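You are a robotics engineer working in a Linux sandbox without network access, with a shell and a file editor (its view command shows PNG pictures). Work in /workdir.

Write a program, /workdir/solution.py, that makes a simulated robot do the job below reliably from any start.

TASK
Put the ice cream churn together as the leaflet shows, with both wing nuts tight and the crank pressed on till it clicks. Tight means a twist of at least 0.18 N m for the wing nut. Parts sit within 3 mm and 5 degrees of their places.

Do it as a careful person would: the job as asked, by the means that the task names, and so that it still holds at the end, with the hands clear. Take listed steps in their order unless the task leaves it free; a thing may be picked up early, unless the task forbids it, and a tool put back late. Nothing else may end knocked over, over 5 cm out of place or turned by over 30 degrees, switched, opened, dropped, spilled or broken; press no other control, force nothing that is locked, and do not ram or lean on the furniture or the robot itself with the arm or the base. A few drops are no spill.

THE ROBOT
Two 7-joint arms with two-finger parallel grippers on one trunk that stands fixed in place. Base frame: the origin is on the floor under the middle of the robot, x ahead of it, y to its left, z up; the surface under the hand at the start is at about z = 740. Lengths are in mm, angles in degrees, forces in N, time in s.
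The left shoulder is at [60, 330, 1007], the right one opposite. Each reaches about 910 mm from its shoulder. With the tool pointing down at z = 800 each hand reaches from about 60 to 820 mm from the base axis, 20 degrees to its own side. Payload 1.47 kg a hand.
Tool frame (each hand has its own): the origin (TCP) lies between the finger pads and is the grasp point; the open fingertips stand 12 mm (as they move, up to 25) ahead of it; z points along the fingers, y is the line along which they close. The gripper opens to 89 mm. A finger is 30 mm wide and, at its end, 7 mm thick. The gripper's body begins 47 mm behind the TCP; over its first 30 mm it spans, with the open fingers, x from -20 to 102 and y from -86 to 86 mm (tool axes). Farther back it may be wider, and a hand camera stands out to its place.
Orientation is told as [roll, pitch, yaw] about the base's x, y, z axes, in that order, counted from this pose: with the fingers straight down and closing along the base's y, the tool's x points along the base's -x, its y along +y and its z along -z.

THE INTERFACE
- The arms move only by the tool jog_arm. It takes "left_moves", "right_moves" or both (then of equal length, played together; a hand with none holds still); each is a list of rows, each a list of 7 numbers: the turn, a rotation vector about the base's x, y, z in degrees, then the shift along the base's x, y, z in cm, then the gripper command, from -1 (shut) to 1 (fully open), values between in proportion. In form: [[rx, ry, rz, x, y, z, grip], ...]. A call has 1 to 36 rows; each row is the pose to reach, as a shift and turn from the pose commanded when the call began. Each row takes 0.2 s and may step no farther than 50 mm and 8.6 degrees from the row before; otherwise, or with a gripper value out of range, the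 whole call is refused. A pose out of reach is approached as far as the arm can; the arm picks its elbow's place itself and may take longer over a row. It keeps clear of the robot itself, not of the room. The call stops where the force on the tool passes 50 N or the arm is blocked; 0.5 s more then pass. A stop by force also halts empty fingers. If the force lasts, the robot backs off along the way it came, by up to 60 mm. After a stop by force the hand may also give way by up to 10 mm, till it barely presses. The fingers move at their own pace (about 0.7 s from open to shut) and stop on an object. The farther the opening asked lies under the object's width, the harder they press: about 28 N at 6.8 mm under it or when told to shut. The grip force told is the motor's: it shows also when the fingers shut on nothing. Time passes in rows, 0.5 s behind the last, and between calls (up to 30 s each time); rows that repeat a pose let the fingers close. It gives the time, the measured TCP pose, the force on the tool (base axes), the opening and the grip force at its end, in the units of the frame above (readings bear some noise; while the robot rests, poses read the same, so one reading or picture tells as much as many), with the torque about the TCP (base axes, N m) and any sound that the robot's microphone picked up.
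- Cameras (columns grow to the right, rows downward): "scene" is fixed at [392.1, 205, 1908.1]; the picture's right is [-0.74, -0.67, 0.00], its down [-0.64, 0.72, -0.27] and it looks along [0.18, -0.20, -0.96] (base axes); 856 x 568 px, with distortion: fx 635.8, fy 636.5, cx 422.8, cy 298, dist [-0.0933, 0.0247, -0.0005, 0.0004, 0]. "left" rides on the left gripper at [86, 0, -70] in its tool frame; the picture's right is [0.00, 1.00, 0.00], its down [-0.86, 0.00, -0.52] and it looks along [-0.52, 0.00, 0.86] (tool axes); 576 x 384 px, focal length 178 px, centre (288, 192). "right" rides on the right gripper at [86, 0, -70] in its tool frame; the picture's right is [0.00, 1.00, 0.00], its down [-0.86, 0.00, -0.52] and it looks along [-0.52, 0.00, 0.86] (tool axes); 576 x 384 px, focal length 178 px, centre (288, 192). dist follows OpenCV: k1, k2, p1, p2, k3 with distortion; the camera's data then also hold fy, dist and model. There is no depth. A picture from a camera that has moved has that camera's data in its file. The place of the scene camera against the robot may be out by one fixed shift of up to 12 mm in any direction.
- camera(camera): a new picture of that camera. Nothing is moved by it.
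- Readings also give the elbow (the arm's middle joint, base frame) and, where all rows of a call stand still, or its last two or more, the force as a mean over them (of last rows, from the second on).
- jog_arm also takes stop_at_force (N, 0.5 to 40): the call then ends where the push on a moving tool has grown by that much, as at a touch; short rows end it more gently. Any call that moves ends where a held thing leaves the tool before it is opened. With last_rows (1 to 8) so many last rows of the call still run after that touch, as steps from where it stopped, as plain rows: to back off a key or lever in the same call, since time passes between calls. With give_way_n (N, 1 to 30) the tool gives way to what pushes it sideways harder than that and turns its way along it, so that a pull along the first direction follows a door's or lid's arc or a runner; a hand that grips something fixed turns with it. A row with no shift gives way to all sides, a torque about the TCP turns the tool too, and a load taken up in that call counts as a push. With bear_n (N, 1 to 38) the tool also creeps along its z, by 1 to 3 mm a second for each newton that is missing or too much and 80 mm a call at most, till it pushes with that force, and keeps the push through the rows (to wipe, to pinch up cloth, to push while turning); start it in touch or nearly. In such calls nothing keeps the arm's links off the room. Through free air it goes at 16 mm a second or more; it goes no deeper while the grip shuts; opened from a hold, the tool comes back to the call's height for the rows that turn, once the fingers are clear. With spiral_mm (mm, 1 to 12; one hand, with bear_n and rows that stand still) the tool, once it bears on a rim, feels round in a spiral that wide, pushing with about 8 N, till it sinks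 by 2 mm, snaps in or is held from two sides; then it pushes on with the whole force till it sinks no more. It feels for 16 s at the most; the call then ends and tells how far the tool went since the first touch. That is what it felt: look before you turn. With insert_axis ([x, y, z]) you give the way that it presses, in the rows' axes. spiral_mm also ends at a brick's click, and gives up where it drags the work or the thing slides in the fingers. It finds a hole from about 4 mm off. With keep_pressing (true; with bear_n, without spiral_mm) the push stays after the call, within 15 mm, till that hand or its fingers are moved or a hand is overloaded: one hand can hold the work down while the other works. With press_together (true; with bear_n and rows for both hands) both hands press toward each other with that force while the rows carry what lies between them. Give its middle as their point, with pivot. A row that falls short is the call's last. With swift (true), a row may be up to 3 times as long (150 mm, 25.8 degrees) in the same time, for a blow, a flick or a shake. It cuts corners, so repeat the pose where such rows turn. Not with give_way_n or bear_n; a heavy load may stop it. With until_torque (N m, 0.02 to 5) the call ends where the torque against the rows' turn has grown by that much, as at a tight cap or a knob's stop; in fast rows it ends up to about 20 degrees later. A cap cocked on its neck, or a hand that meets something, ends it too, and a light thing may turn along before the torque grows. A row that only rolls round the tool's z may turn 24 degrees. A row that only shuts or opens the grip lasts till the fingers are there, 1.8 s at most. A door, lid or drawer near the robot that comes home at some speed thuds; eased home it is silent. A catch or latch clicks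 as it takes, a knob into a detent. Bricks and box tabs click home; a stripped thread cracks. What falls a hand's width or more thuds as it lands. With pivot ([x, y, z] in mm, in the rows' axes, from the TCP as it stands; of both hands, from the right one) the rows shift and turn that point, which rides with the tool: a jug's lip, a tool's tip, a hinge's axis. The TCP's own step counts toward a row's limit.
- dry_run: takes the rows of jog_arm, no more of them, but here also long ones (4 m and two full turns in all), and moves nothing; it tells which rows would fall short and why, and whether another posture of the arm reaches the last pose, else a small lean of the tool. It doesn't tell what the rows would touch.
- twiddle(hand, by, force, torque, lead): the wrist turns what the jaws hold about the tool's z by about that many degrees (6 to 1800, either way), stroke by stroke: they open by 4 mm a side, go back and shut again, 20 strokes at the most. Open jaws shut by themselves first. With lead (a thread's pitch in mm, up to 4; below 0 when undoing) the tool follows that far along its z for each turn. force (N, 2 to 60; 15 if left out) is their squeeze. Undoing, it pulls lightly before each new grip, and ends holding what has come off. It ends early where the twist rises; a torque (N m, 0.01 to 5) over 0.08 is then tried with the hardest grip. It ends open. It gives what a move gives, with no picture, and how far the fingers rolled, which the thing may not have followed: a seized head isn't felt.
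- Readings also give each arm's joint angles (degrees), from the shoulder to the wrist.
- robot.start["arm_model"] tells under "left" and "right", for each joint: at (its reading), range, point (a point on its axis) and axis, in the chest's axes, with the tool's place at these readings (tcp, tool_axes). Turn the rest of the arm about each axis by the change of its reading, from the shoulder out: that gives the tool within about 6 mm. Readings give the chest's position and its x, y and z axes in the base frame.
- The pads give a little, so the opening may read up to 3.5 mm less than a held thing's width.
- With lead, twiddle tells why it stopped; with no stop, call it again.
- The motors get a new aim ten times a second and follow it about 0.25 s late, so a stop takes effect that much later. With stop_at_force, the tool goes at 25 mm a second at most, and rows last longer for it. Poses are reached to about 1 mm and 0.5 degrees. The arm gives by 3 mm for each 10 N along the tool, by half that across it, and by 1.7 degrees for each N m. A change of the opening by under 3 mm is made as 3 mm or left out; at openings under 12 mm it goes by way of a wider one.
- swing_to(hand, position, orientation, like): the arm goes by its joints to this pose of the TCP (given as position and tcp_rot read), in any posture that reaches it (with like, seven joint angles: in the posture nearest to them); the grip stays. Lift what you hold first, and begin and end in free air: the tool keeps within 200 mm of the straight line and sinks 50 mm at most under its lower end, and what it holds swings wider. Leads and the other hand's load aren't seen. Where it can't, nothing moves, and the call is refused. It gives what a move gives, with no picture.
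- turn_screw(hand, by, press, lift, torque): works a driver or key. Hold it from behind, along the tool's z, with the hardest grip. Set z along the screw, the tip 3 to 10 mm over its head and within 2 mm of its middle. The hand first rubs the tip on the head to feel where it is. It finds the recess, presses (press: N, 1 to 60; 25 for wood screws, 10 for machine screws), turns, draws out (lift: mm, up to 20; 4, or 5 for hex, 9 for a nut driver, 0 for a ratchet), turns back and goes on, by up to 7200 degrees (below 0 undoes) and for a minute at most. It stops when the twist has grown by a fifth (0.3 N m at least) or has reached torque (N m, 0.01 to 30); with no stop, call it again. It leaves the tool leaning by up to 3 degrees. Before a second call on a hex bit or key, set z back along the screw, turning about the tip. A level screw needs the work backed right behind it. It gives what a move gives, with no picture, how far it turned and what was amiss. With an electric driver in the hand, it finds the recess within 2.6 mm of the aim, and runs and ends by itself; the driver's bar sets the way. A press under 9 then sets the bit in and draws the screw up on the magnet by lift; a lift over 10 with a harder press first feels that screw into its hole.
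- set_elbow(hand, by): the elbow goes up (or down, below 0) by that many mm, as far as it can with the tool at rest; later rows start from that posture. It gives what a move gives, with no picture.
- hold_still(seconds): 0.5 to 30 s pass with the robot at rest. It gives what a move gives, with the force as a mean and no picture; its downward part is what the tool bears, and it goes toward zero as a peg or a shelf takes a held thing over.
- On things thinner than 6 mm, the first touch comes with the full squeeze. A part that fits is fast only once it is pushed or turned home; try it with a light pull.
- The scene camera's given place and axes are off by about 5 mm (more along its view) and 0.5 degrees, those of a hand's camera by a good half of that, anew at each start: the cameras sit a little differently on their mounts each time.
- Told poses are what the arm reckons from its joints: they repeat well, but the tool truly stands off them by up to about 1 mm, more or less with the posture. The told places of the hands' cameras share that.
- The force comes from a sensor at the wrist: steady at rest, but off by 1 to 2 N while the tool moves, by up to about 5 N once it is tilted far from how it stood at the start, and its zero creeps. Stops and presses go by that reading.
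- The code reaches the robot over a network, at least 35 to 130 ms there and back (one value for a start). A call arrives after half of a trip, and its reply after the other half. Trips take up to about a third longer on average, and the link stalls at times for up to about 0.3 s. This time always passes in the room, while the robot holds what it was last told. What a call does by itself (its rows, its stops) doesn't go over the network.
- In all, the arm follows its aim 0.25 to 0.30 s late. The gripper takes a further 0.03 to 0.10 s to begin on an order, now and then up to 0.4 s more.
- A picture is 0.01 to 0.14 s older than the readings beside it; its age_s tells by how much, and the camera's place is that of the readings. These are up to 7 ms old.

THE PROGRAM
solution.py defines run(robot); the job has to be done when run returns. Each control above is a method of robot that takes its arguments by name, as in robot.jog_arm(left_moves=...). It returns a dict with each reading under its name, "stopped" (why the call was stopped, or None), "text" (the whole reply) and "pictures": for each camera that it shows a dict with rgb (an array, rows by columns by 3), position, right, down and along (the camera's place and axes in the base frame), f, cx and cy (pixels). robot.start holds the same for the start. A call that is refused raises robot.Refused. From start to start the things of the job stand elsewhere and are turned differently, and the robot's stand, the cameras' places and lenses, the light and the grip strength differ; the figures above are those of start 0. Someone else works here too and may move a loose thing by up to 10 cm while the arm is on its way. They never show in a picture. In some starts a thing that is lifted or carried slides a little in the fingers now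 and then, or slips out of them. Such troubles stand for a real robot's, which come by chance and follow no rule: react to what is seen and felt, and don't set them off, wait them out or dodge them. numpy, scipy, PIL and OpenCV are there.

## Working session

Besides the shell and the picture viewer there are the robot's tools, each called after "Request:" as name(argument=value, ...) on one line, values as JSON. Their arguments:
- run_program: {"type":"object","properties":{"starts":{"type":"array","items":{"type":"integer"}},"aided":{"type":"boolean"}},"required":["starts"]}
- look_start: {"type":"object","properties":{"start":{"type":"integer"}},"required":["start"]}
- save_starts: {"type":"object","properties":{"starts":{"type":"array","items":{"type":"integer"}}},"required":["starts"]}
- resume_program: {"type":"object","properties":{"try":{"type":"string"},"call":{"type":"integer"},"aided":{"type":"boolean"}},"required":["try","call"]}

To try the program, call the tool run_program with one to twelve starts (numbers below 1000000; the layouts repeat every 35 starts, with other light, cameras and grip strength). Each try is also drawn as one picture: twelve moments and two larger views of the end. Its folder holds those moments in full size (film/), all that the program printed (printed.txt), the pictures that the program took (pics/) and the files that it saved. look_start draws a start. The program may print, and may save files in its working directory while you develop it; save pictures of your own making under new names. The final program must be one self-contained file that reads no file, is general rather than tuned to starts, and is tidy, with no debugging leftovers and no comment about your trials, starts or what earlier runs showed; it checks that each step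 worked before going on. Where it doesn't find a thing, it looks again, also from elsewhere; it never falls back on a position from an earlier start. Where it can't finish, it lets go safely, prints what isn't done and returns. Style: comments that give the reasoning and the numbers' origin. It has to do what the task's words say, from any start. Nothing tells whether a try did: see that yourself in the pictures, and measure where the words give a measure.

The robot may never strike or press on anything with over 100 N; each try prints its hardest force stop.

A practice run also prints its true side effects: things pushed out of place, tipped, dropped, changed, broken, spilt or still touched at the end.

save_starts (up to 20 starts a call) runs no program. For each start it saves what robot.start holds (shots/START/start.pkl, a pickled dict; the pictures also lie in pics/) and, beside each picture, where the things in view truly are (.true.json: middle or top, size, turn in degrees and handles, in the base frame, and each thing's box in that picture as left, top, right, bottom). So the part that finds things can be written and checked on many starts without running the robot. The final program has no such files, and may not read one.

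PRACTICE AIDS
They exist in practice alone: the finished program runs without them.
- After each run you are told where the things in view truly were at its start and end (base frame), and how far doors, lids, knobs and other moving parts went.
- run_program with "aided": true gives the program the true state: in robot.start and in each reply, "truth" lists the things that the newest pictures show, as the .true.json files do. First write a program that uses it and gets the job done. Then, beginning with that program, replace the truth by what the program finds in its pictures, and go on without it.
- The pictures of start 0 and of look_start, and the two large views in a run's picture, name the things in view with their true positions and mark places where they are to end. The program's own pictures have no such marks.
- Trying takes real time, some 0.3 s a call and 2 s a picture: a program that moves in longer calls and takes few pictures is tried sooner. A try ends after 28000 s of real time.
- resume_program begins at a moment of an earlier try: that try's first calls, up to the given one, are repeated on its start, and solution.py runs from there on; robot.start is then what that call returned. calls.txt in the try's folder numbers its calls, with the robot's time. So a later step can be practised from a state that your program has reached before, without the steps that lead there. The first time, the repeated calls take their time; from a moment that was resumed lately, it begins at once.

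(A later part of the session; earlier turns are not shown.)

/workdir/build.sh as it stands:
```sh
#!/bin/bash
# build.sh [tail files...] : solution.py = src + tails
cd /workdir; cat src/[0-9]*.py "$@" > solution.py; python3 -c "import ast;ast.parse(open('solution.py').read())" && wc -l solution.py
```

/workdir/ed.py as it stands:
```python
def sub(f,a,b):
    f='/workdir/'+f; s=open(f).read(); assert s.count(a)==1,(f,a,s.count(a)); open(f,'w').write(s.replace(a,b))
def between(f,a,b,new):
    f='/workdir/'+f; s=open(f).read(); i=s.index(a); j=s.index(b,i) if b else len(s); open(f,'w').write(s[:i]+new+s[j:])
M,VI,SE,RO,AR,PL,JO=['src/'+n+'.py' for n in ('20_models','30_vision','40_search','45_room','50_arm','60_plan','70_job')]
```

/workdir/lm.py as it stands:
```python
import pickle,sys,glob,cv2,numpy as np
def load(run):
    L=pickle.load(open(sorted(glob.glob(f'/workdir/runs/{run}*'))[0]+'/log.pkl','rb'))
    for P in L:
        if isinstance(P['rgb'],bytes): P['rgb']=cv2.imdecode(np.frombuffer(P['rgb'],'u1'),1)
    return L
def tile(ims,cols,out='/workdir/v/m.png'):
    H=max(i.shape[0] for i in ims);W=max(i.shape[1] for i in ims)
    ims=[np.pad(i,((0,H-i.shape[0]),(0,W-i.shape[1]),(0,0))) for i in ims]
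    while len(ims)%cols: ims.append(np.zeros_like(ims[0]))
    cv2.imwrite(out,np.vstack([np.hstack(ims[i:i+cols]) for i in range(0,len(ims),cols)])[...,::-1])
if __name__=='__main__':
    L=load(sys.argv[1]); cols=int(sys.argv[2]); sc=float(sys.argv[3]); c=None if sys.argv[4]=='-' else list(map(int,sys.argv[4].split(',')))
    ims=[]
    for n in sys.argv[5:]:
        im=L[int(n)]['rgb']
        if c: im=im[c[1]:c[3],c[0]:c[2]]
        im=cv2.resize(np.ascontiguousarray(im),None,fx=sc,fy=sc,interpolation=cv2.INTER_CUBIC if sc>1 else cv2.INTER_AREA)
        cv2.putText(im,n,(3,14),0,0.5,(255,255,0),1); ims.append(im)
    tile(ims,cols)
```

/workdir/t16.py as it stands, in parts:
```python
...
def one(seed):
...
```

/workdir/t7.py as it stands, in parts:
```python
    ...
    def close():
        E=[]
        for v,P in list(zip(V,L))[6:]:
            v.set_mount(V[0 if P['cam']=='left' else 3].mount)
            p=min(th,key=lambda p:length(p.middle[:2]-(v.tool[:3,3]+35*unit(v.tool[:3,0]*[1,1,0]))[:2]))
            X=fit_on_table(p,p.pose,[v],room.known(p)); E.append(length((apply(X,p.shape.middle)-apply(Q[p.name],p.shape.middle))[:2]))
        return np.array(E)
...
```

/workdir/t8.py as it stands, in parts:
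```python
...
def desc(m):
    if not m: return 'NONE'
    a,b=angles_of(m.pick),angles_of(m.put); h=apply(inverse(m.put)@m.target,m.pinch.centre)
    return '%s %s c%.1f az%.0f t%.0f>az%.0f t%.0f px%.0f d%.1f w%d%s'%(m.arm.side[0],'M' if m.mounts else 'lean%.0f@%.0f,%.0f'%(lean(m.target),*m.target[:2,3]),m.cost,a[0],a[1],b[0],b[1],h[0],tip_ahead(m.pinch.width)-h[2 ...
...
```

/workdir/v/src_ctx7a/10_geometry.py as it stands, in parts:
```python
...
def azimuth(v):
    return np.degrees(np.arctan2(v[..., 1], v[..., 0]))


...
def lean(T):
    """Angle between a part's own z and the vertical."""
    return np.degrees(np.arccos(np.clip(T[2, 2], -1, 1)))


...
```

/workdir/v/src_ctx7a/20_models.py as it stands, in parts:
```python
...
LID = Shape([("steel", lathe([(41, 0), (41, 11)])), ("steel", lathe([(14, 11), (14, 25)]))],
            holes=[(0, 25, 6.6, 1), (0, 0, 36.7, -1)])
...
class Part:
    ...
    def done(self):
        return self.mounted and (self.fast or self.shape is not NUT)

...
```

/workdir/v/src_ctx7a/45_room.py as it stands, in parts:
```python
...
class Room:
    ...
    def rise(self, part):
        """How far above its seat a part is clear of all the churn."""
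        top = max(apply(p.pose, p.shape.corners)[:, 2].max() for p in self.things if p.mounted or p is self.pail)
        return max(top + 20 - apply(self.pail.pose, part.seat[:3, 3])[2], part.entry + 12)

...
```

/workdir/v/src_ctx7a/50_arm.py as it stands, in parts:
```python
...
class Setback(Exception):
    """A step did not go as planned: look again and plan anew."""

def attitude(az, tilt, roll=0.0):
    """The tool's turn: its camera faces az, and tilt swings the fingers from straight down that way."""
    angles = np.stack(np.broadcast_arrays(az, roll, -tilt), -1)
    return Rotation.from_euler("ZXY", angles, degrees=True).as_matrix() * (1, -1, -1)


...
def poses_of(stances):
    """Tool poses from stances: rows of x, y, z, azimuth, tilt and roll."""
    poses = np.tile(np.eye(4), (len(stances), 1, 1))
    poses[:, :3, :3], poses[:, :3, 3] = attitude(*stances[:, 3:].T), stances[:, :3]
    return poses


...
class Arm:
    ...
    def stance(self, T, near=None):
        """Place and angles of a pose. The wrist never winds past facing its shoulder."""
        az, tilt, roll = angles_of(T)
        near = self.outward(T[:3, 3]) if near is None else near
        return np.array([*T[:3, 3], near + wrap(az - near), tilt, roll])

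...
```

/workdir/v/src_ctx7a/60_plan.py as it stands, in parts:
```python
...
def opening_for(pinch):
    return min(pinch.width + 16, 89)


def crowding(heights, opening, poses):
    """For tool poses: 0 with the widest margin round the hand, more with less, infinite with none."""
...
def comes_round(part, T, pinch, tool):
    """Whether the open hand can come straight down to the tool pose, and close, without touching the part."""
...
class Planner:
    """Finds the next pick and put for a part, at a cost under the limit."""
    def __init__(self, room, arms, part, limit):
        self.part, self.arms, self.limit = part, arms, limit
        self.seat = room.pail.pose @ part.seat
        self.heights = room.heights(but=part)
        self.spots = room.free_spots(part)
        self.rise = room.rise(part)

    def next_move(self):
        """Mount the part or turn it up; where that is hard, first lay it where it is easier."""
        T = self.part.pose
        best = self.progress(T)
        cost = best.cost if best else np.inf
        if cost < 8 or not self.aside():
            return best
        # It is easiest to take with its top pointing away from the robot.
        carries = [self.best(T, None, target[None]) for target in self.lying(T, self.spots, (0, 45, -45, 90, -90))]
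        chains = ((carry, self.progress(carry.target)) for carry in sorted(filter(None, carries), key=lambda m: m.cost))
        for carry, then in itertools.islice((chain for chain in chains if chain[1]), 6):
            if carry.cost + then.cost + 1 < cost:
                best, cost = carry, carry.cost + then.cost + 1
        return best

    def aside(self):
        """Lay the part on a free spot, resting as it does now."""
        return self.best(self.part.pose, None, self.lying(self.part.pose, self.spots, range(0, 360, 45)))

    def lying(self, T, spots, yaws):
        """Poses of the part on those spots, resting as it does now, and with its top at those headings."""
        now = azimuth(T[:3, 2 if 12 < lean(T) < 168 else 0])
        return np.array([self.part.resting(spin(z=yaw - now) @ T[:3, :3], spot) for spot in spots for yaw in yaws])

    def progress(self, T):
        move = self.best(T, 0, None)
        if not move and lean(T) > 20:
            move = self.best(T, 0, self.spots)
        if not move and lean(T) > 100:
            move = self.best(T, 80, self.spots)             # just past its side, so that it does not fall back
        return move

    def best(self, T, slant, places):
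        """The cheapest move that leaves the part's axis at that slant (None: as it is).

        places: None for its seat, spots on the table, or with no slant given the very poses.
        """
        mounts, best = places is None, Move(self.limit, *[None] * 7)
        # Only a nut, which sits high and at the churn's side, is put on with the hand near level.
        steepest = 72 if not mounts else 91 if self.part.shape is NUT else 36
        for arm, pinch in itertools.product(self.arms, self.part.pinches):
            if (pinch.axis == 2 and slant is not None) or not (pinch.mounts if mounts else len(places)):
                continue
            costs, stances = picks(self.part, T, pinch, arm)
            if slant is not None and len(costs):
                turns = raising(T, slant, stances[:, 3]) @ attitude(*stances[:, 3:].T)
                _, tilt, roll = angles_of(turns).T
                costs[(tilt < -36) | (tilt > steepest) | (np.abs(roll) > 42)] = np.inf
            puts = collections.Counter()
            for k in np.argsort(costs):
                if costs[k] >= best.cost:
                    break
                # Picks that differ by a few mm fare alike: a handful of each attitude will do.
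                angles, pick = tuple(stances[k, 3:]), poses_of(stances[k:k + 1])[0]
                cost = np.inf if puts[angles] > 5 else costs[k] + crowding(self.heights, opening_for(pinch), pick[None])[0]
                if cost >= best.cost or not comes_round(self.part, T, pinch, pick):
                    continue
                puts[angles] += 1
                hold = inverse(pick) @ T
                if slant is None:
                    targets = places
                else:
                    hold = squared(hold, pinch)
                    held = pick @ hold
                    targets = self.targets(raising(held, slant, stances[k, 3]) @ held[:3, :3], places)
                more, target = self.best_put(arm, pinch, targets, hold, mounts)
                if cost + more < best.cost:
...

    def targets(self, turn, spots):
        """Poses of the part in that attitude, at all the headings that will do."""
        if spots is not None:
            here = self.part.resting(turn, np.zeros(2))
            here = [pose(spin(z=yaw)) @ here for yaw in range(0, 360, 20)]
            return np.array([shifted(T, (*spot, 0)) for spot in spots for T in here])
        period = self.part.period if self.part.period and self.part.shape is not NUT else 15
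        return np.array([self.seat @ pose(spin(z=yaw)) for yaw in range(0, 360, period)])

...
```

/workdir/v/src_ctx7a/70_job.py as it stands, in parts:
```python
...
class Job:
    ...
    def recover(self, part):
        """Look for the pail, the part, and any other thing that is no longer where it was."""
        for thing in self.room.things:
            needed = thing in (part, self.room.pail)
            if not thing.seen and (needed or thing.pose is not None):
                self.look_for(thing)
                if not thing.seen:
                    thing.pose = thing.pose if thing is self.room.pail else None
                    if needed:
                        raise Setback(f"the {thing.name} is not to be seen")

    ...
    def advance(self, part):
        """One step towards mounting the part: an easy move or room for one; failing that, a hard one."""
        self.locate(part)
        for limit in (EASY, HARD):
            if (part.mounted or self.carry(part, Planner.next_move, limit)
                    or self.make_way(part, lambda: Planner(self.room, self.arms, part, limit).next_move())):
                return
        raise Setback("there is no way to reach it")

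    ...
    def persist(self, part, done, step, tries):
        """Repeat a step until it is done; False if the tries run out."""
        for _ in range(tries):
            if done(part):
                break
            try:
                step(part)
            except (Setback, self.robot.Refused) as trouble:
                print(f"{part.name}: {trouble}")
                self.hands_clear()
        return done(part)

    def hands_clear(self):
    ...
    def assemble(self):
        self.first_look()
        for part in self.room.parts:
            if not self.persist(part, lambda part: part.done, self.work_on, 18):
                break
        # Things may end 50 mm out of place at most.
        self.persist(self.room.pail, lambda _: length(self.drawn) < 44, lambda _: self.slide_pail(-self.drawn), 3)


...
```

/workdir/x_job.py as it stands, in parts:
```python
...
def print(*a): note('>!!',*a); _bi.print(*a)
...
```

```bash
cd /workdir; cp -r src v/src_ctx7a; ./build.sh; cat t10.py; cat t13.py; cat devtail.py x_job.py
```

```text
1977 solution.py
# planner on all layouts, synthetic surroundings
from t8 import *
import json,glob,os
def truth(s):
    T=[]
    for f in glob.glob(f'shots/{s}/**/*.true.json',recursive=True):
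        U=json.load(open(f)); U=U if isinstance(U,list) else U.get('things',U)
        for t in U:
            if not any(t['name']==u['name'] and length(np.subtract(t['centre'],u['centre']))<10 for u in T): T.append(t)
    return T
if not os.path.exists('v/bare.npy'):
    room,_=setup(46); np.save('v/bare.npy',~room.surroundings())
BARE=np.load('v/bare.npy')
def synth(s):
    T=truth(s); room=Room(); used=[]; T.sort(key=lambda t:t['centre'][1])
    tin={'wafer tin':(60,560),'toffee tin':(60,-560),'sprinkle crock':(280,-345),'cone tin':(270,-520)}
    if not any(t['name']=='ice cream pail' for t in T):
        for t in T:
            if t['name'] in tin: T.append(dict(name='ice cream pail',centre=[*np.subtract(t['centre'][:2],tin[t['name']]),816],yaw=-90,tilt=0)); break
    if not any(t['name']=='ice cream pail' for t in T):
        t=min([t for t in T if t['name'] not in SHAPES and t['centre'][1]>400],key=lambda t:t['centre'][0],default=None)
        u=min([t for t in T if t['name'] not in SHAPES and t['centre'][1]<-400],key=lambda t:t['centre'][0],default=None)
        c=np.subtract(t['centre'][:2],(60,560)) if t and t['centre'][0]<800 else np.subtract(u['centre'][:2],(60,-560)) if u and u['centre'][0]<800 else None
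        if c is None: return None,None
        T.append(dict(name='ice cream pail',centre=[*c,816],yaw=-90,tilt=0))
    for p in room.things:
        for t in T:
            if SHAPES.get(t['name']) is p.shape and t not in used and p.pose is None: room.place(p,true_pose(t)); used.append(t)
    d=np.rint((room.pail.pose[:2,3]-(605,-100))/CELL).astype(int); room.bare=np.roll(BARE,d,(0,1))
    return room,[Arm(R,s) for s in('left','right')]
def one(s):
    cv2.setNumThreads(1)
    room,arms=synth(s); out=[]; tot=time.time()
    if room is None: return f'{s} no pail'
    for p in room.parts:
        if p.pose is None: out.append('?'+p.name[:5]); continue
        seq=[]
        for k in range(4):
            m=Planner(room,arms,p).next_move(p.pose); seq.append(m)
            if not m and k<2:
                room.place(room.pail,shifted(room.pail.pose,(-40,0,0))); continue
            if not m: break
            p.pose=m.target
            if m.mounts: break
        if None in seq or max(m.cost for m in seq)>LIM or len(seq)>(3 if p.name=='crank' else 2 if p.shape is NUT else 1): out.append(f'{p.name[:5]}: '+' ; '.join(map(desc,seq)))
        room.join(p,room.pail.pose@p.seat)
    return f'{s} {room.pail.pose[:2,3].round()} {time.time()-tot:.0f}s '+'\n      '.join(out)
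LIM=7.5
if __name__=='__main__':
    for r in Pool(2).imap(one,[int(a) for a in sys.argv[1:]] or range(35)): print(r)
# planner + router on all layouts (no dry run)
from t10 import *
Arm.reaches=lambda s,p:len(p)
def one(s):
    cv2.setNumThreads(1)
    room,arms=synth(s); out=[]; tot=time.time(); tr=[]
    if room is None: return f'{s} no pail'
    job=Job(R); job.room=room; job.arms=arms; job.park=lambda a:None
    for a in arms: a.aim=a.home; a.wound=0
    for p in room.parts:
        if p.pose is None: out.append('?'+p.name[:5]); continue
        seq=[]; n0=sum(len(a.failed) for a in arms); t0=time.time()
        for k in range(4):
            m=job.plan(p,Planner.next_move,EASY); seq.append(m)
            if not m and k<2:
                room.place(room.pail,shifted(room.pail.pose,(-40,0,0))); continue
            if not m: break
            p.pose=m.target
            if m.mounts: break
        n=sum(len(a.failed) for a in arms)-n0; tr.append(round(time.time()-t0))
        if n or None in seq or max(m.cost for m in seq)>LIM or len(seq)>(3 if p.name=='crank' else 2 if p.shape is NUT else 1): out.append(f'{p.name[:5]} f{n}: '+' ; '.join(map(desc,seq)))
        room.join(p,room.pail.pose@p.seat)
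    return f'{s} {room.pail.pose[:2,3].round()} {tr} '+'\n      '.join(out)
if __name__=='__main__':
    for r in Pool(2).imap(one,[int(a) for a in sys.argv[1:]] or range(35)): print(r,flush=True)


# ======== DEV ONLY ========
import pickle as _pk, builtins as _bi, warnings as _w, time as _tm
_w.simplefilter('ignore'); np.set_printoptions(precision=1, suppress=True, linewidth=200)
_F = open('dev.txt', 'w'); _LOG = []
def note(*a): _bi.print(*a, file=_F, flush=True)
def _f(v, n=1): return ' '.join(f'{x:.{n}f}' for x in np.ravel(v))
class _Spy:
    def __init__(s, r): s.Refused = r.Refused; s.r = r; s.start = r.start; s.last = r.start; s.n = 0; s.truth = r.start.get('truth')
    def __getattr__(s, name):
        f = getattr(s.r, name)
        def call(**k):
            L = f(**k); s.n += 1
            if name == 'camera':
                P = dict(L['pictures'][k['camera']]); P['cam'] = k['camera']; P['tag'] = ''; P['truth'] = s.truth = L.get('truth'); P['call'] = s.n
                P['read'] = {a: b for a, b in s.last.items() if a not in ('pictures', 'text', 'arm_model', 'truth')}
                _LOG.append(P); note(f'#{s.n} pic', len(_LOG) - 1, k['camera'], '' if len(_LOG) > 1 else list(L))
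            elif name == 'dry_run':
                if 'every row is in reach' not in L: note(f'#{s.n} dry', len(k.get('left_moves') or k['right_moves']), re.sub(r'(, \d+)+', '..', L['text'])[:200])
            else:
                s.last = L; h = k.get('hand') or ('left' if 'left_moves' in k else 'right')
                R = Rotation.from_euler('xyz', L[h + '_tcp_rot'], degrees=True).as_matrix() * (-1, 1, -1)
                ex = {a[:200]: str(b)[:200] for a, b in L.items() if not a.startswith(('stopped', 'left_', 'right_', 'chest', 'left joints', 'right joints')) and a not in ('t', 'text', 'pictures', 'truth', 'arm_model')}
                op = {a: b for a, b in k.items() if not a.endswith('_moves') and a != 'hand'}
                note(f"#{s.n} {L['t']:.0f} {h[0]} {'' if name == 'jog_arm' else name}{len(k.get(h + '_moves', []))} {op or ''}|p {_f(L[h + '_position'])}|a {_f(angles_of(R))}|F {_f(L[h + '_wrist_force'])}|M {_f(L[h + '_moment'], 2)}|o {L[h + '_opening']}|J {_f(L[h + '_joint angles'], 0)}|",
                     (L['stopped'] or '')[:200].replace('the force on the tool changed by as much as was asked', 'FORCE').split('the commanded pose now')[0], ex or '')
            return L
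        return call
def _save():
    for P in _LOG:
        if not isinstance(P['rgb'], bytes): P['rgb'] = cv2.imencode('.png', np.ascontiguousarray(P['rgb']))[1].tobytes()
    _pk.dump(_LOG, open('log.pkl', 'wb'))
_NAMES={'can':'cream can','dasher':'dasher','lid':'can lid','bridge':'gear bridge','right wing nut':'wing nut','left wing nut':'wing nut','crank':'crank','pail':'ice cream pail'}
_S=[None]
def _p(T): return '(%s) yaw%.0f lean%.1f'%(_f(T[:3,3]),azimuth(T[:3,0]),lean(T))
def _err(part,T):
    c=apply(T,{'crank':(32,0,22),'pail':(0,0,76)}.get(part.name,part.shape.middle)); ts=[t for t in (_S[0].truth or []) if t['name']==_NAMES[part.name]]
    if not ts: return ''
    t=min(ts,key=lambda t:length(c-t['centre'])); return ' err %s t%s y%.0f'%(_f(c-t['centre']),t['tilt'],t['yaw'])
def _wrap(cls,name,before=None,after=None):
    f=getattr(cls,name)
    def g(s,*a,**k):
        t0=_tm.process_time(); b=before(s,*a,**k) if before else None
        if isinstance(b,str): note('>',name,b)
        r=f(s,*a,**k)
        if after: note('>',name,after(s,r,b,*a,**k),'[%.0fs]'%(_tm.process_time()-t0) if _tm.process_time()-t0>2 else '')
        return r
    setattr(cls,name,g)
def _desc(m):
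    if not m: return 'NONE'
    a,b=angles_of(m.pick),angles_of(m.put); h=apply(inverse(m.put)@m.target,m.pinch.centre)
    return '%s %s c%.1f az%.0f t%.0f r%.0f>az%.0f t%.0f px%.0f d%.1f w%d'%(m.arm.side[0],'M' if m.mounts else 'lean%.0f@%.0f,%.0f'%(lean(m.target),*m.target[:2,3]),m.cost,a[0],a[1],a[2],b[0],b[1],h[0],tip_ahead(m.pinch.width)-h[2],m.pinch.width)
_marks=[]
_sup=support
def support(*a,**k):
    r=_sup(*a,**k); _marks.append(r); return r
def _mk():
    m=[x for x in _marks if x is not None]; last=m[-1] if m else -1; _marks.clear(); return 'max%.2f last%.2f'%(max(m,default=-1),last)
_wrap(Job,'plan',None,lambda s,r,b,p,c,l:f'{p.name} L{l} '+_desc(r))
_wrap(Job,'make_way',None,lambda s,r,b,*a:str(r))
_wrap(Job,'hover',None,lambda s,r,b,p,m:f'{r is not None} roll{np.degrees(np.arcsin(p.pose[2,0])):.0f} '+_p(p.pose))
_wrap(Room,'find',None,lambda s,r,b,t,v,*a,**k:f"{t.name} {r} {_mk()} w{a[1:]} "+(_p(t.pose)+_err(t,t.pose) if r else ''))
_wrap(Room,'confirm',lambda s,t,*a,**k:t.pose,lambda s,r,b,t,*a,**k:f"{t.name} {r} {_mk()} d {_f((t.pose-b)[:3,3])}"+_err(t,t.pose))
_wrap(Room,'misfit',None,lambda s,r,b,p,T:f"{p.name} {r:.2f} local {_p(inverse(s.pail.pose@p.seat)@T)}"+_err(p,T))
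_wrap(Room,'find_off_table',None,lambda s,r,b,p,v,g,*a:f"{p.name} {r} n{len(g)} "+(f'{_p(p.pose)} '+_f([agreement(p.shape,p.pose,w,[(PAIL_DEPTHS,s.pail.pose)])[0] for w in v],2)+_err(p,p.pose) if r else ''))
_wrap(Job,'slide_pail',lambda s,d:_f(d))
_wrap(Job,'check_hold',lambda s,a:a.hold,lambda s,r,b,a:f"{a.part.name} pinch moved {_f(apply(a.hold@inverse(b),(0,0,12))-(0,0,12))} turn {_f(turn_of((a.hold@inverse(b))[:3,:3]))} agree {agreement(a.part.shape,r.tool@a.hold,r)[0]:.2f}"+_err(a.part,r.tool@a.hold))
for _n in ('advance','tighten','look_for'): _wrap(Job,_n,lambda s,p:f'===== {p.name} #{_S[0].n}')
_wrap(Job,'hands_clear',lambda s:'')
def print(*a): note('>!!',*a); _bi.print(*a)
_run=run
def run(robot):
    _S[0]=_Spy(robot)
    try: _run(_S[0])
    except Exception:
        import traceback; note('>!!',traceback.format_exc()); raise
    finally: _save()
```

```bash
cd /workdir; head -30 t8.py; cat > t18.py <<'E'
from t16 import *
import faulthandler
_n=Planner.next_move
def nm(s):
    t=time.time(); r=_n(s); print('next_move',s.limit,desc(r) if r else None,'%.0fs'%(time.time()-t),flush=True); return r
Planner.next_move=nm
print(one(int(sys.argv[1])))
E
OMP_NUM_THREADS=1 timeout 240 python3 t18.py 17
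```

```text
from lib import *
import time,pickle,sys
from multiprocessing import Pool
class R: start=pickle.load(open('shots/0/start.pkl','rb'))
def desc(m):
    if not m: return 'NONE'
    a,b=angles_of(m.pick),angles_of(m.put); h=apply(inverse(m.put)@m.target,m.pinch.centre)
    return '%s %s c%.1f az%.0f t%.0f>az%.0f t%.0f px%.0f d%.1f w%d%s'%(m.arm.side[0],'M' if m.mounts else 'lean%.0f@%.0f,%.0f'%(lean(m.target),*m.target[:2,3]),m.cost,a[0],a[1],b[0],b[1],h[0],tip_ahead(m.pinch.width)-h[2],m.pinch.width,'')
def setup(s):
    L,V,T=survey_of(f'020_start{s}'); room=Room(); room.map_table(V[:6]); used=[]
    T.sort(key=lambda t:t['centre'][1])
    for p in room.things:
        for t in T:
            if SHAPES.get(t['name']) is p.shape and t not in used and p.pose is None: room.place(p,true_pose(t)); used.append(t)
    return room,[Arm(R,s) for s in('left','right')]
def one(s):
    cv2.setNumThreads(1)
    room,arms=setup(s); out=[]
    if not room.pail.seen: return 'no pail'
    for p in room.parts:
        if p.pose is None: continue
        for k in range(4):
            t0=time.time(); m=Planner(room,arms,p).next_move(p.pose); out.append(f'{p.name[:6]} {p.middle[:2].round()} {time.time()-t0:.0f}s {desc(m)}')
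            if not m: break
            p.pose=m.target
            if m.mounts: break
        room.join(p,room.pail.pose@p.seat)
    return f'{s}: '+'\n    '.join(out)
if __name__=='__main__':
    for r in Pool(2).imap(one,[int(a) for a in sys.argv[1:]]): print(r)
next_move 11 None 144s
```

```bash
cd /workdir; cat src/20_models.py
```

```text
# ---------------------------------------------------------------- the gripper

def tip_ahead(opening):
    """How far the fingertips stand ahead of the TCP: they swing on parallel links of 55 mm."""
    return np.sqrt(55 ** 2 - (opening / 2 - 8.2) ** 2) - 30.7


def finger_solids(opening):
    """Pad, back, and links of each finger in the tool frame, as measured in the pictures."""
    y, z = opening / 2, tip_ahead(opening)

    def across(outline, width):
        return slab(outline, width)[:, [1, 0, 2]]

    finger = [block((-14.8, 14.8), (y, y + 7.5), (z - 33, z)),
              block((-12, 12), (y + 7, y + 11), (z - 40, z - 14)),
              across([(y + 3, z - 33), (y + 11, z - 34), (y + 35, z - 60), (y + 24, z - 69),
                      (y + 3, z - 45)], 24),
              across([(y + 6, z - 40), (y + 16, z - 39), (y + 20, z - 46), (32, -85), (12, -85)], 36),
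              across([(y + 35, z - 59), (y + 20, z - 66), (y / 2 + 64, y / 5 - 85), (y / 2 + 45, -92),
                      (35, -92)], 24)]
    return [solid * (1, side, 1) for side in (1, -1) for solid in finger]


HAND_BODY = [np.vstack([block((-25, 25), (-36, 36), (-47,)), block((-30, 30), (-52, 52), (-75,)),
                        block((-38, 38), (-50, 50), (-150,))]),
             block((-56, -34), (-22, 22), (-115, -68))]                 # the box on its side
HAND_CAMERA = [block((70, 106), (-15, 15), (-92, -54)),
               slab([(30, -128), (30, -112), (80, -78), (88, -90)], 16)]
# The wrist's last bend sits 76 mm beside the tool's axis, on whichever side the arm chooses.
WRIST = lathe([(48, -150), (128, -225), (128, -300)], facets=16)


@functools.lru_cache(None)
def hand_shape(opening):
    """What the hand's own camera sees of it."""
    return Shape([("hand", s) for s in finger_solids(opening) + HAND_BODY[:1]], spacing=30)


@functools.lru_cache(None)
def hand_skin(opening):
    """Points on the fingers, and points on the rest of the hand and wrist, in the tool frame."""
    def skin(solids, spacing):
        shape = Shape([("hand", s) for s in solids], spacing=spacing)
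        points = np.vstack([shape.corners, shape.edge[shape.sharp], shape.face])
        return points[shape.depth(points) < 1]
    return (skin(finger_solids(opening), 9),
            np.vstack([skin(HAND_BODY + HAND_CAMERA, 16), skin([WRIST], 32)]))


# ---------------------------------------------------------------- the parts of the churn
# All sizes were measured in close pictures. A part's origin is the middle of its foot.

STUD_X, STUD_TOP = 97.0, 151.3
PAIL_RIM, PAIL_MOUTH, PAIL_HEIGHT, PAIL_FLOOR = 81.0, 72.2, 125.5, 12.0

PAIL_SOLIDS = ([("wood", lathe([(72, 0), (PAIL_RIM, PAIL_HEIGHT)]))]
               + [("blue", s) for s in around(slab([(77, 137), (112, 137), (112, 125), (77, 88)], 30), 2)]
               + [("steel", s) for s in around(lathe([(3, 137), (3, STUD_TOP)], STUD_X, 16), 2)])
BRIDGE_SOLIDS = [("blue", block((-112, 112), (-16, 16), (0, 8))),
                 ("blue", lathe([(27, 0), (27, 26), (24, 30)])),
                 ("steel", lathe([(5, 30), (5, 42)], facets=16))]
MOUTH = (0, PAIL_HEIGHT, PAIL_MOUTH, 1)

PAIL = Shape(PAIL_SOLIDS, [MOUTH], spacing=3)
BRIDGED_PAIL = Shape(PAIL_SOLIDS + [(m, s + 137 * UP) for m, s in BRIDGE_SOLIDS], [MOUTH], spacing=3)
PAIL_DEPTHS = Shape([("wood", lathe([(72, 0), (79, 100)]))], spacing=30)    # hides what lies deep in it
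CAN = Shape([("steel", lathe([(36, 0), (36, 105)])), ("hollow", lathe([(33.4, 104), (33.4, 105.1)]))])
BLADE = slab([(22, 0), (27, 0), (31, 4), (31, 88), (22, 88)], 6)
DASHER = Shape([("steel", lathe([(6, 0), (6, 136), (4.5, 138)], facets=16))]
               + [("wood", s) for s in around(BLADE, 4)]
               + [("steel", block((-22, 22), (-1, 1), (z - 4.7, z + 4.7)) @ spin(z=turn))
                  for z in (11, 45.3, 79.5) for turn in (0, 90)])
LID = Shape([("steel", lathe([(41, 0), (41, 11)])), ("steel", lathe([(14, 11), (14, 25)]))],
            holes=[(0, 25, 6.6, 1), (0, 0, 36.7, -1)])
BRIDGE = Shape(BRIDGE_SOLIDS,
               holes=[(x, z, 3.8, side) for x in (-STUD_X, STUD_X) for z, side in ((8, 1), (0, -1))])
WING = slab([(6, 0.5), (17, 11), (17, 19.3), (14, 22.3), (8.7, 21.3), (5.5, 10)], 4)
NUT = Shape([("brass", s) for s in [lathe([(7, 0), (7, 8.7), (5.7, 10)], facets=24)] + around(WING, 2)],
            holes=[(0, 10, 2.7, 1), (0, 0, 2.7, -1)], spacing=1)
CRANK = Shape([("steel", lathe([(12, 0), (12, 17.5)], facets=24)),
               ("steel", block((0, 71), (-7.3, 7.3), (0, 4))),
               ("red", lathe([(8.4, 4), (11.3, 12), (12, 36.5), (5.6, 43.3)], 62, 24))],
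              holes=[(0, 0, 5.3, -1)], spacing=1.5)


# Where a part can be pinched: the point midway between the pads, the width there, the part's axis
# that the fingers close along (None: any across its z), how much less it is liked, whether the part
# can be mounted by it, the hand's greatest tilt, and how much farther the fingers may close.
Pinch = collections.namedtuple("Pinch", "centre width axis cost mounts tilt slack",
                               defaults=(None, 0.0, True, 65, 0))


class Part:
    """A part, where it belongs, and where it was last seen.

    period: the turn about its own z after which it looks the same; 0 for a round part.
    rests: the attitudes it can take on the table, the likeliest first, as turns about x, y and z.
    seat: its place in the pail's frame.  entry: how far above that it first meets a close fit.
    """

    def __init__(self, name, shape, period, rests, pinches, seat=(0, 0, 0), entry=0):
        self.name, self.shape, self.period, self.pinches = name, shape, period, pinches
        self.rests = [spin(x=x) @ spin(y=y) @ spin(z=z) for x, y, z in rests]
        self.seat, self.entry = pose(place=seat), entry
        self.pose = None
        self.seen = False               # whether the pose still holds
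        self.misses = 0                 # searches in vain since it was last found
        self.handled = self.mounted = self.fast = False     # fast: screwed tight, or clicked home

    def resting(self, turn, place):
        """The pose with that attitude, on the table, with its middle over a place."""
        T = pose(turn, (*(place[:2] - (turn @ self.shape.middle)[:2]), 0))
        T[2, 3] = TABLE - apply(T, self.shape.corners)[:, 2].min()
        return T

    @property
    def middle(self):
        return apply(self.pose, self.shape.middle)

    @property
    def done(self):
        return self.mounted and (self.fast or self.shape is not NUT)

    @property
    def on_table(self):
        return apply(self.pose, self.shape.corners)[:, 2].min() < TABLE + 4


def make_parts():
    """The pail, then the parts in the leaflet's order. The slanted rests follow from the outlines."""
    upright, on_side, upside_down = (0, 0, 0), (90, 0, 0), (180, 0, 0)
    nuts = [Part(f"{side} wing nut", NUT, 180,
                 [on_side, (90, 0, 17), (90, 0, -17), (113, 0, 0), upright, upside_down],
                 # The corner of a tilted pad passes between the wings and holds the hub.
                 [Pinch((0, 0, 15), 34, 0), Pinch((0, 0, 11), 22, 2, 2, False, 10),
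                  Pinch((0, 0, 11), 22, 2, 4, False, 45, 12)], (x, 0, STUD_TOP), 0)
            for side, x in (("right", STUD_X), ("left", -STUD_X))]
    return [Part("pail", PAIL, 180, [upright], []),
            Part("can", CAN, 0, [upright, on_side, upside_down],
                 [Pinch((0, 0, z), 72, None, cost) for z, cost in ((94, 0), (75, 0.2), (52, 0.4), (20, 0.4))],
                 (0, 0, PAIL_FLOOR), 16),
            Part("dasher", DASHER, 90, [upright, (90, 0, 45)], [Pinch((0, 0, 124), 12)], (0, 0, 15), 102),
            Part("lid", LID, 0, [upright, upside_down, on_side],
                 [Pinch((0, 0, 21), 28), Pinch((0, 0, 5.5), 82, None, 3, False)], (0, 0, 109), 40),
            Part("bridge", BRIDGE, 180, [upright, (90, 0, 5.6), (90, 0, -5.6), (148, -16, 0), (148, 16, 0)],
                 [Pinch((0, 0, 20), 54, 0), Pinch((0, 0, 20), 54, None, 1.5), Pinch((0, 0, 8), 54, 1, 2, False),
                  *(Pinch((x, 0, 4), 8, 2, 4, False) for x in (-45, 45))], (0, 0, 137), 16),
            *nuts,
            Part("crank", CRANK, 360, [on_side, upright, (-90, 0, 0), (180, 23, 0)],
                 [Pinch((0, 0, 13), 24, 0), Pinch((0, 0, 13), 24, None, 1), Pinch((62, 0, 25), 24, None, 1, False),
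                  Pinch((31, 0, 2), 4, 2, 2, False)], (0, 0, 167), 12)]
```

```bash
cd /workdir; cat > t19.py <<'E'
from t16 import *
import cProfile,pstats
class Stop(Exception): pass
_n=Planner.next_move
def nm(s):
    T=s.part.pose; print('lean',lean(T),T[:3,3].round(),'top',azimuth(T[:3,2]))
    for lim in (11,40):
      s.limit=lim
      for a in ((0,None),(0,s.spots),(80,s.spots),(90,s.spots)):
        t=time.time(); r=s.best(T,*a); print(lim,a[0],desc(r),'%.1fs'%(time.time()-t),flush=True)
    s.limit=11
    pr=cProfile.Profile(); pr.enable(); s.progress(T); s.aside(); pr.disable(); pstats.Stats(pr).sort_stats('cumtime').print_stats(14)
    raise Stop
Planner.next_move=nm
try: print(one(int(sys.argv[1])))
except Stop: pass
E
OMP_NUM_THREADS=1 timeout 240 python3 t19.py 17 | cut -c1-150
```

```text
lean 144.60676148729868 [ 612. -236.  781.] top 77.31498154249455
11 0 NONE 0.0s
11 0 NONE 0.1s
11 80 NONE 0.7s
11 90 NONE 0.9s
40 0 NONE 0.0s
40 0 NONE 0.1s
40 80 NONE 0.8s
40 90 NONE 1.2s
         666318 function calls in 3.724 seconds

   Ordered by: cumulative time
   List reduced from 208 to 14 due to restriction <14>

   ncalls  tottime  percall  cumtime  percall filename:lineno(function)
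        4    0.032    0.008    3.723    0.931 /workdir/src/60_plan.py:124(best)
        1    0.000    0.000    2.731    2.731 /workdir/src/60_plan.py:107(aside)
     2270    0.238    0.000    2.488    0.001 /workdir/src/60_plan.py:25(comes_round)
     2276    0.717    0.000    1.798    0.001 /workdir/src/10_geometry.py:158(depth)
    33997    1.317    0.000    1.317    0.000 {method 'reduce' of 'numpy.ufunc' objects}
     9122    0.006    0.000    1.051    0.000 {method 'max' of 'numpy.ndarray' objects}
        1    0.000    0.000    0.993    0.993 /workdir/src/60_plan.py:116(progress)
     4198    0.063    0.000    0.630    0.000 /workdir/src/60_plan.py:15(crowding)
     4285    0.379    0.000    0.449    0.000 /workdir/src/50_arm.py:9(attitude)
     4246    0.028    0.000    0.414    0.000 /workdir/src/50_arm.py:21(poses_of)
     4198    0.212    0.000    0.381    0.000 /workdir/src/55_route.py:5(heights_under)
       26    0.006    0.000    0.323    0.012 /workdir/src/60_plan.py:42(picks)
     4413    0.006    0.000    0.219    0.000 /workdir/src/10_geometry.py:49(length)
```

```bash
cd /workdir; cat > /tmp/e1.py <<'E'
from ed import *
sub(PL,'''        carries = [self.best(T, None, target[None]) for target in self.lying(T, self.spots, (0, 45, -45, 90, -90))]
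        chains = ((carry, self.progress(carry.target)) for carry in sorted(filter(None, carries), key=lambda m: m.cost))
        for carry, then in itertools.islice((chain for chain in chains if chain[1]), 6):
''','''        carries = [self.best(T, None, target[None]) for target in self.lying(T, self.spots, (0, 45, -45, 90, -90))]
        carries = sorted(filter(None, carries), key=lambda move: move.cost)[:20]
        chains = ((carry, self.progress(carry.target)) for carry in carries)
        for carry, then in itertools.islice((chain for chain in chains if chain[1]), 6):
''')
sub(PL,'''            move = self.best(T, 80, self.spots)             # just past its side, so that it does not fall back
''','''            # Onto its side first. The lid cannot be trusted to stand on its rim: it goes past that.
            move = self.best(T, 80 if self.part.shape is LID else 90, self.spots)
''')
sub(PL,'''            if (pinch.axis == 2 and slant is not None) or not (pinch.mounts if mounts else len(places)):
''','''            if not (pinch.mounts if mounts else len(places)):
''')
sub(PL,'''                angles, pick = tuple(stances[k, 3:]), poses_of(stances[k:k + 1])[0]
                cost = np.inf if puts[angles] > 5 else costs[k] + crowding(self.heights, opening_for(pinch), pick[None])[0]
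                if cost >= best.cost or not comes_round(self.part, T, pinch, pick):
                    continue
                puts[angles] += 1
''','''                angles = tuple(stances[k, 3:])
                cost = np.inf if puts[angles] > 5 else costs[k] + self.hindrance(T, pinch, stances[k])
                if cost >= best.cost:
                    continue
                puts[angles] += 1
                pick = poses_of(stances[k:k + 1])[0]
''')
sub(PL,'''    def targets(self, turn, spots):
''','''    def hindrance(self, T, pinch, stance):
        """What a pick costs for the things round the hand, the part itself among them."""
        key = (T.tobytes(), pinch, stance.tobytes())
        if key not in self.hindrances:
            pick = poses_of(stance[None])
            cost = crowding(self.heights, opening_for(pinch), pick)[0]
            self.hindrances[key] = cost if cost < np.inf and comes_round(self.part, T, pinch, pick[0]) else np.inf
        return self.hindrances[key]

    def targets(self, turn, spots):
''')
sub(PL,'''        self.rise = room.rise(part)
''','''        self.rise = room.rise(part)
        self.hindrances = {}
''')
sub(AR,'''def attitude(az''','''class Impasse(Setback):
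    """A setback that only a few more tries are spent on."""


def attitude(az''')
sub(JO,'''raise Setback("there is no way to reach it")''','''raise Impasse("there is no way to reach it")''')
sub(JO,'''raise Setback(f"the {thing.name} is not to be seen")''','''raise Impasse(f"the {thing.name} is not to be seen")''')
sub(JO,'''        for _ in range(tries):
            if done(part):
                break
            try:
                step(part)
            except (Setback, self.robot.Refused) as trouble:
                print(f"{part.name}: {trouble}")
                self.hands_clear()
''','''        while tries > 0 and not done(part):
            tries -= 1
            try:
                step(part)
            except (Setback, self.robot.Refused) as trouble:
                print(f"{part.name}: {trouble}")
                tries -= 4 * isinstance(trouble, Impasse)
                self.hands_clear()
''')
sub(JO,'self.work_on, 18)','self.work_on, 20)')
E
PYTHONPATH=. python3 /tmp/e1.py; ./build.sh; head -12 lib.py; (OMP_NUM_THREADS=1 timeout 400 python3 t18.py 17 &  OMP_NUM_THREADS=1 timeout 400 python3 t16.py 28 46 5; wait)
```

```text
1994 solution.py
# dev: load the source pieces into one namespace
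import glob,warnings; warnings.simplefilter('ignore')
for f in sorted(glob.glob('/workdir/src/[0-9]*.py')): exec(compile(open(f).read(),f,'exec'))
np.set_printoptions(precision=2,suppress=True,linewidth=200)
from lm import load,tile
def views_of(L):
    V=[View(P,np.array(P['read'][P['cam']+'_position']),P['read'][P['cam']+'_opening']) if P['cam']!='scene' else None for P in L]
    return V
def draw(v,items,crop=None,sc=2,covers=()):
    im=cv2.resize((255*(v.rgb/255.)**.7).astype('u1'),None,fx=sc,fy=sc,interpolation=cv2.INTER_CUBIC)
    for S,T in items:
        X,_=outline_in(v,S,T,covers)
46 L17 right  r3 [ 368. -211.] rel[-287. -211.] top-59 3s ok l lean90@529,210 c4.0 az-59 t-5>az1 t18 px-3 d2.6 w34 ; l M c2.3 az1 t-0>az0 t90 px-0 d6.4 w34
5 L23 left w r4 [623.  38.] rel[-32. 138.] top0 2s ok slide[-40.   0.] ; l M c6.3 az48 t-25>az60 t-25 px-7 d4.0 w34
28 L23 can r2 [823. -65.] rel[168.  35.] top29 15s ok r lean90@503,41 c5.8 az-131 t-35>az49 t55 px-3 d13.0 w72 ; l lean0@537,81 c2.0 az49 t-20>az-31 t70 px-0 d13.0 w72 ; r M c1.4 az41 t5>az36 t5 px-3 d13.0 w72
next_move 11 None 24s
next_move 11 None 31s
next_move 11 None 24s
next_move 11 None 46s
next_move 11 None 13s
next_move 11 None 12s
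next_move 11 None 16s
next_move 11 None 17s
next_move 11 None 18s
next_move 11 None 40s
next_move 11 None 14s
next_move 11 None 18s
next_move 11 None 18s
next_move 11 None 18s
next_move 11 None 32s
next_move 11 None 36s
next_move 11 None 17s
```

```bash
cd /workdir; sed -i 's/(80,s.spots),(90,s.spots))/(90,s.spots),(100,s.spots),(110,s.spots))/; s/^    pr=cProfile.*/    print(desc(s.aside()), s.aside().pinch, angles_of(s.aside().pick))/' t19.py; OMP_NUM_THREADS=1 timeout 240 python3 t19.py 17 | cut -c1-250
```

```text
lean 144.60676148729868 [ 612. -236.  781.] top 77.31498154249455
11 0 NONE 0.0s
11 0 NONE 0.1s
11 90 NONE 1.9s
11 100 NONE 0.5s
11 110 NONE 0.3s
40 0 NONE 0.1s
40 0 NONE 0.2s
40 90 NONE 0.3s
40 100 NONE 0.2s
40 110 NONE 0.2s
r lean145@444,300 c8.5 az-41 t5>az17 t5 px-3 d4.0 w54 Pinch(centre=(0, 0, 8), width=54, axis=1, cost=2, mounts=False, tilt=65, slack=0) [-41.1   5.   32. ]
```

```bash
cd /workdir; cat > /tmp/e2.py <<'E'
from ed import *
sub(M,'''# can be mounted by it, the hand's greatest tilt, and how much farther the fingers may close.
Pinch = collections.namedtuple("Pinch", "centre width axis cost mounts tilt slack",
                               defaults=(None, 0.0, True, 65, 0))''','''# can be mounted by it, the hand's greatest tilt, how much farther the fingers may close, and how
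# much wider they come down.
Pinch = collections.namedtuple("Pinch", "centre width axis cost mounts tilt slack gape",
                               defaults=(None, 0.0, True, 65, 0, 16))''')
sub(M,'''                  *(Pinch((x, 0, 4), 8, 2, 4, False) for x in (-45, 45))], (0, 0, 137), 16),''','''                  *(Pinch((x, 0, 4), 8, 2, 4, False) for x in (-45, 45)),
                  # Upside down, it is taken by the raised edge of its bar.
                  *(Pinch((x, y, 4), 8, 2, 5, False, 20, gape=50) for x in (-55, 55) for y in (-11, 11))],
                 (0, 0, 137), 16),''')
sub(PL,'min(pinch.width + 16, 89)','min(pinch.width + pinch.gape, 89)')
E
PYTHONPATH=. python3 /tmp/e2.py; sed -i 's/,(100,s.spots),(110,s.spots))/)/' t19.py; OMP_NUM_THREADS=1 timeout 240 python3 t19.py 17 | cut -c1-250;  OMP_NUM_THREADS=1 timeout 200 python3 t16.py 17
```

```text
lean 144.60676148729868 [ 612. -236.  781.] top 77.31498154249455
11 0 NONE 0.1s
11 0 NONE 0.3s
11 90 r lean90@456,308 c8.5 az-13 t15>az87 t15 px0 d13.0 w8 2.4s
40 0 NONE 0.1s
40 0 NONE 0.2s
40 90 r lean90@456,308 c8.5 az-13 t15>az87 t15 px0 d13.0 w8 0.5s
r lean145@444,300 c8.5 az-41 t5>az17 t5 px-3 d4.0 w54 Pinch(centre=(0, 0, 8), width=54, axis=1, cost=2, mounts=False, tilt=65, slack=0, gape=16) [-41.1   5.   32. ]
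17 L25 bridge r4 [ 614. -224.] rel[   9. -324.] top77 26s ok r lean90@456,308 c8.5 az-13 t15>az87 t15 px0 d13.0 w8 ; r M c6.9 az-3 t55>az156 t-35 px7 d7.0 w54
```

```bash
cd /workdir; ./build.sh devtail.py x_job.py
```

```text
2076 solution.py
```

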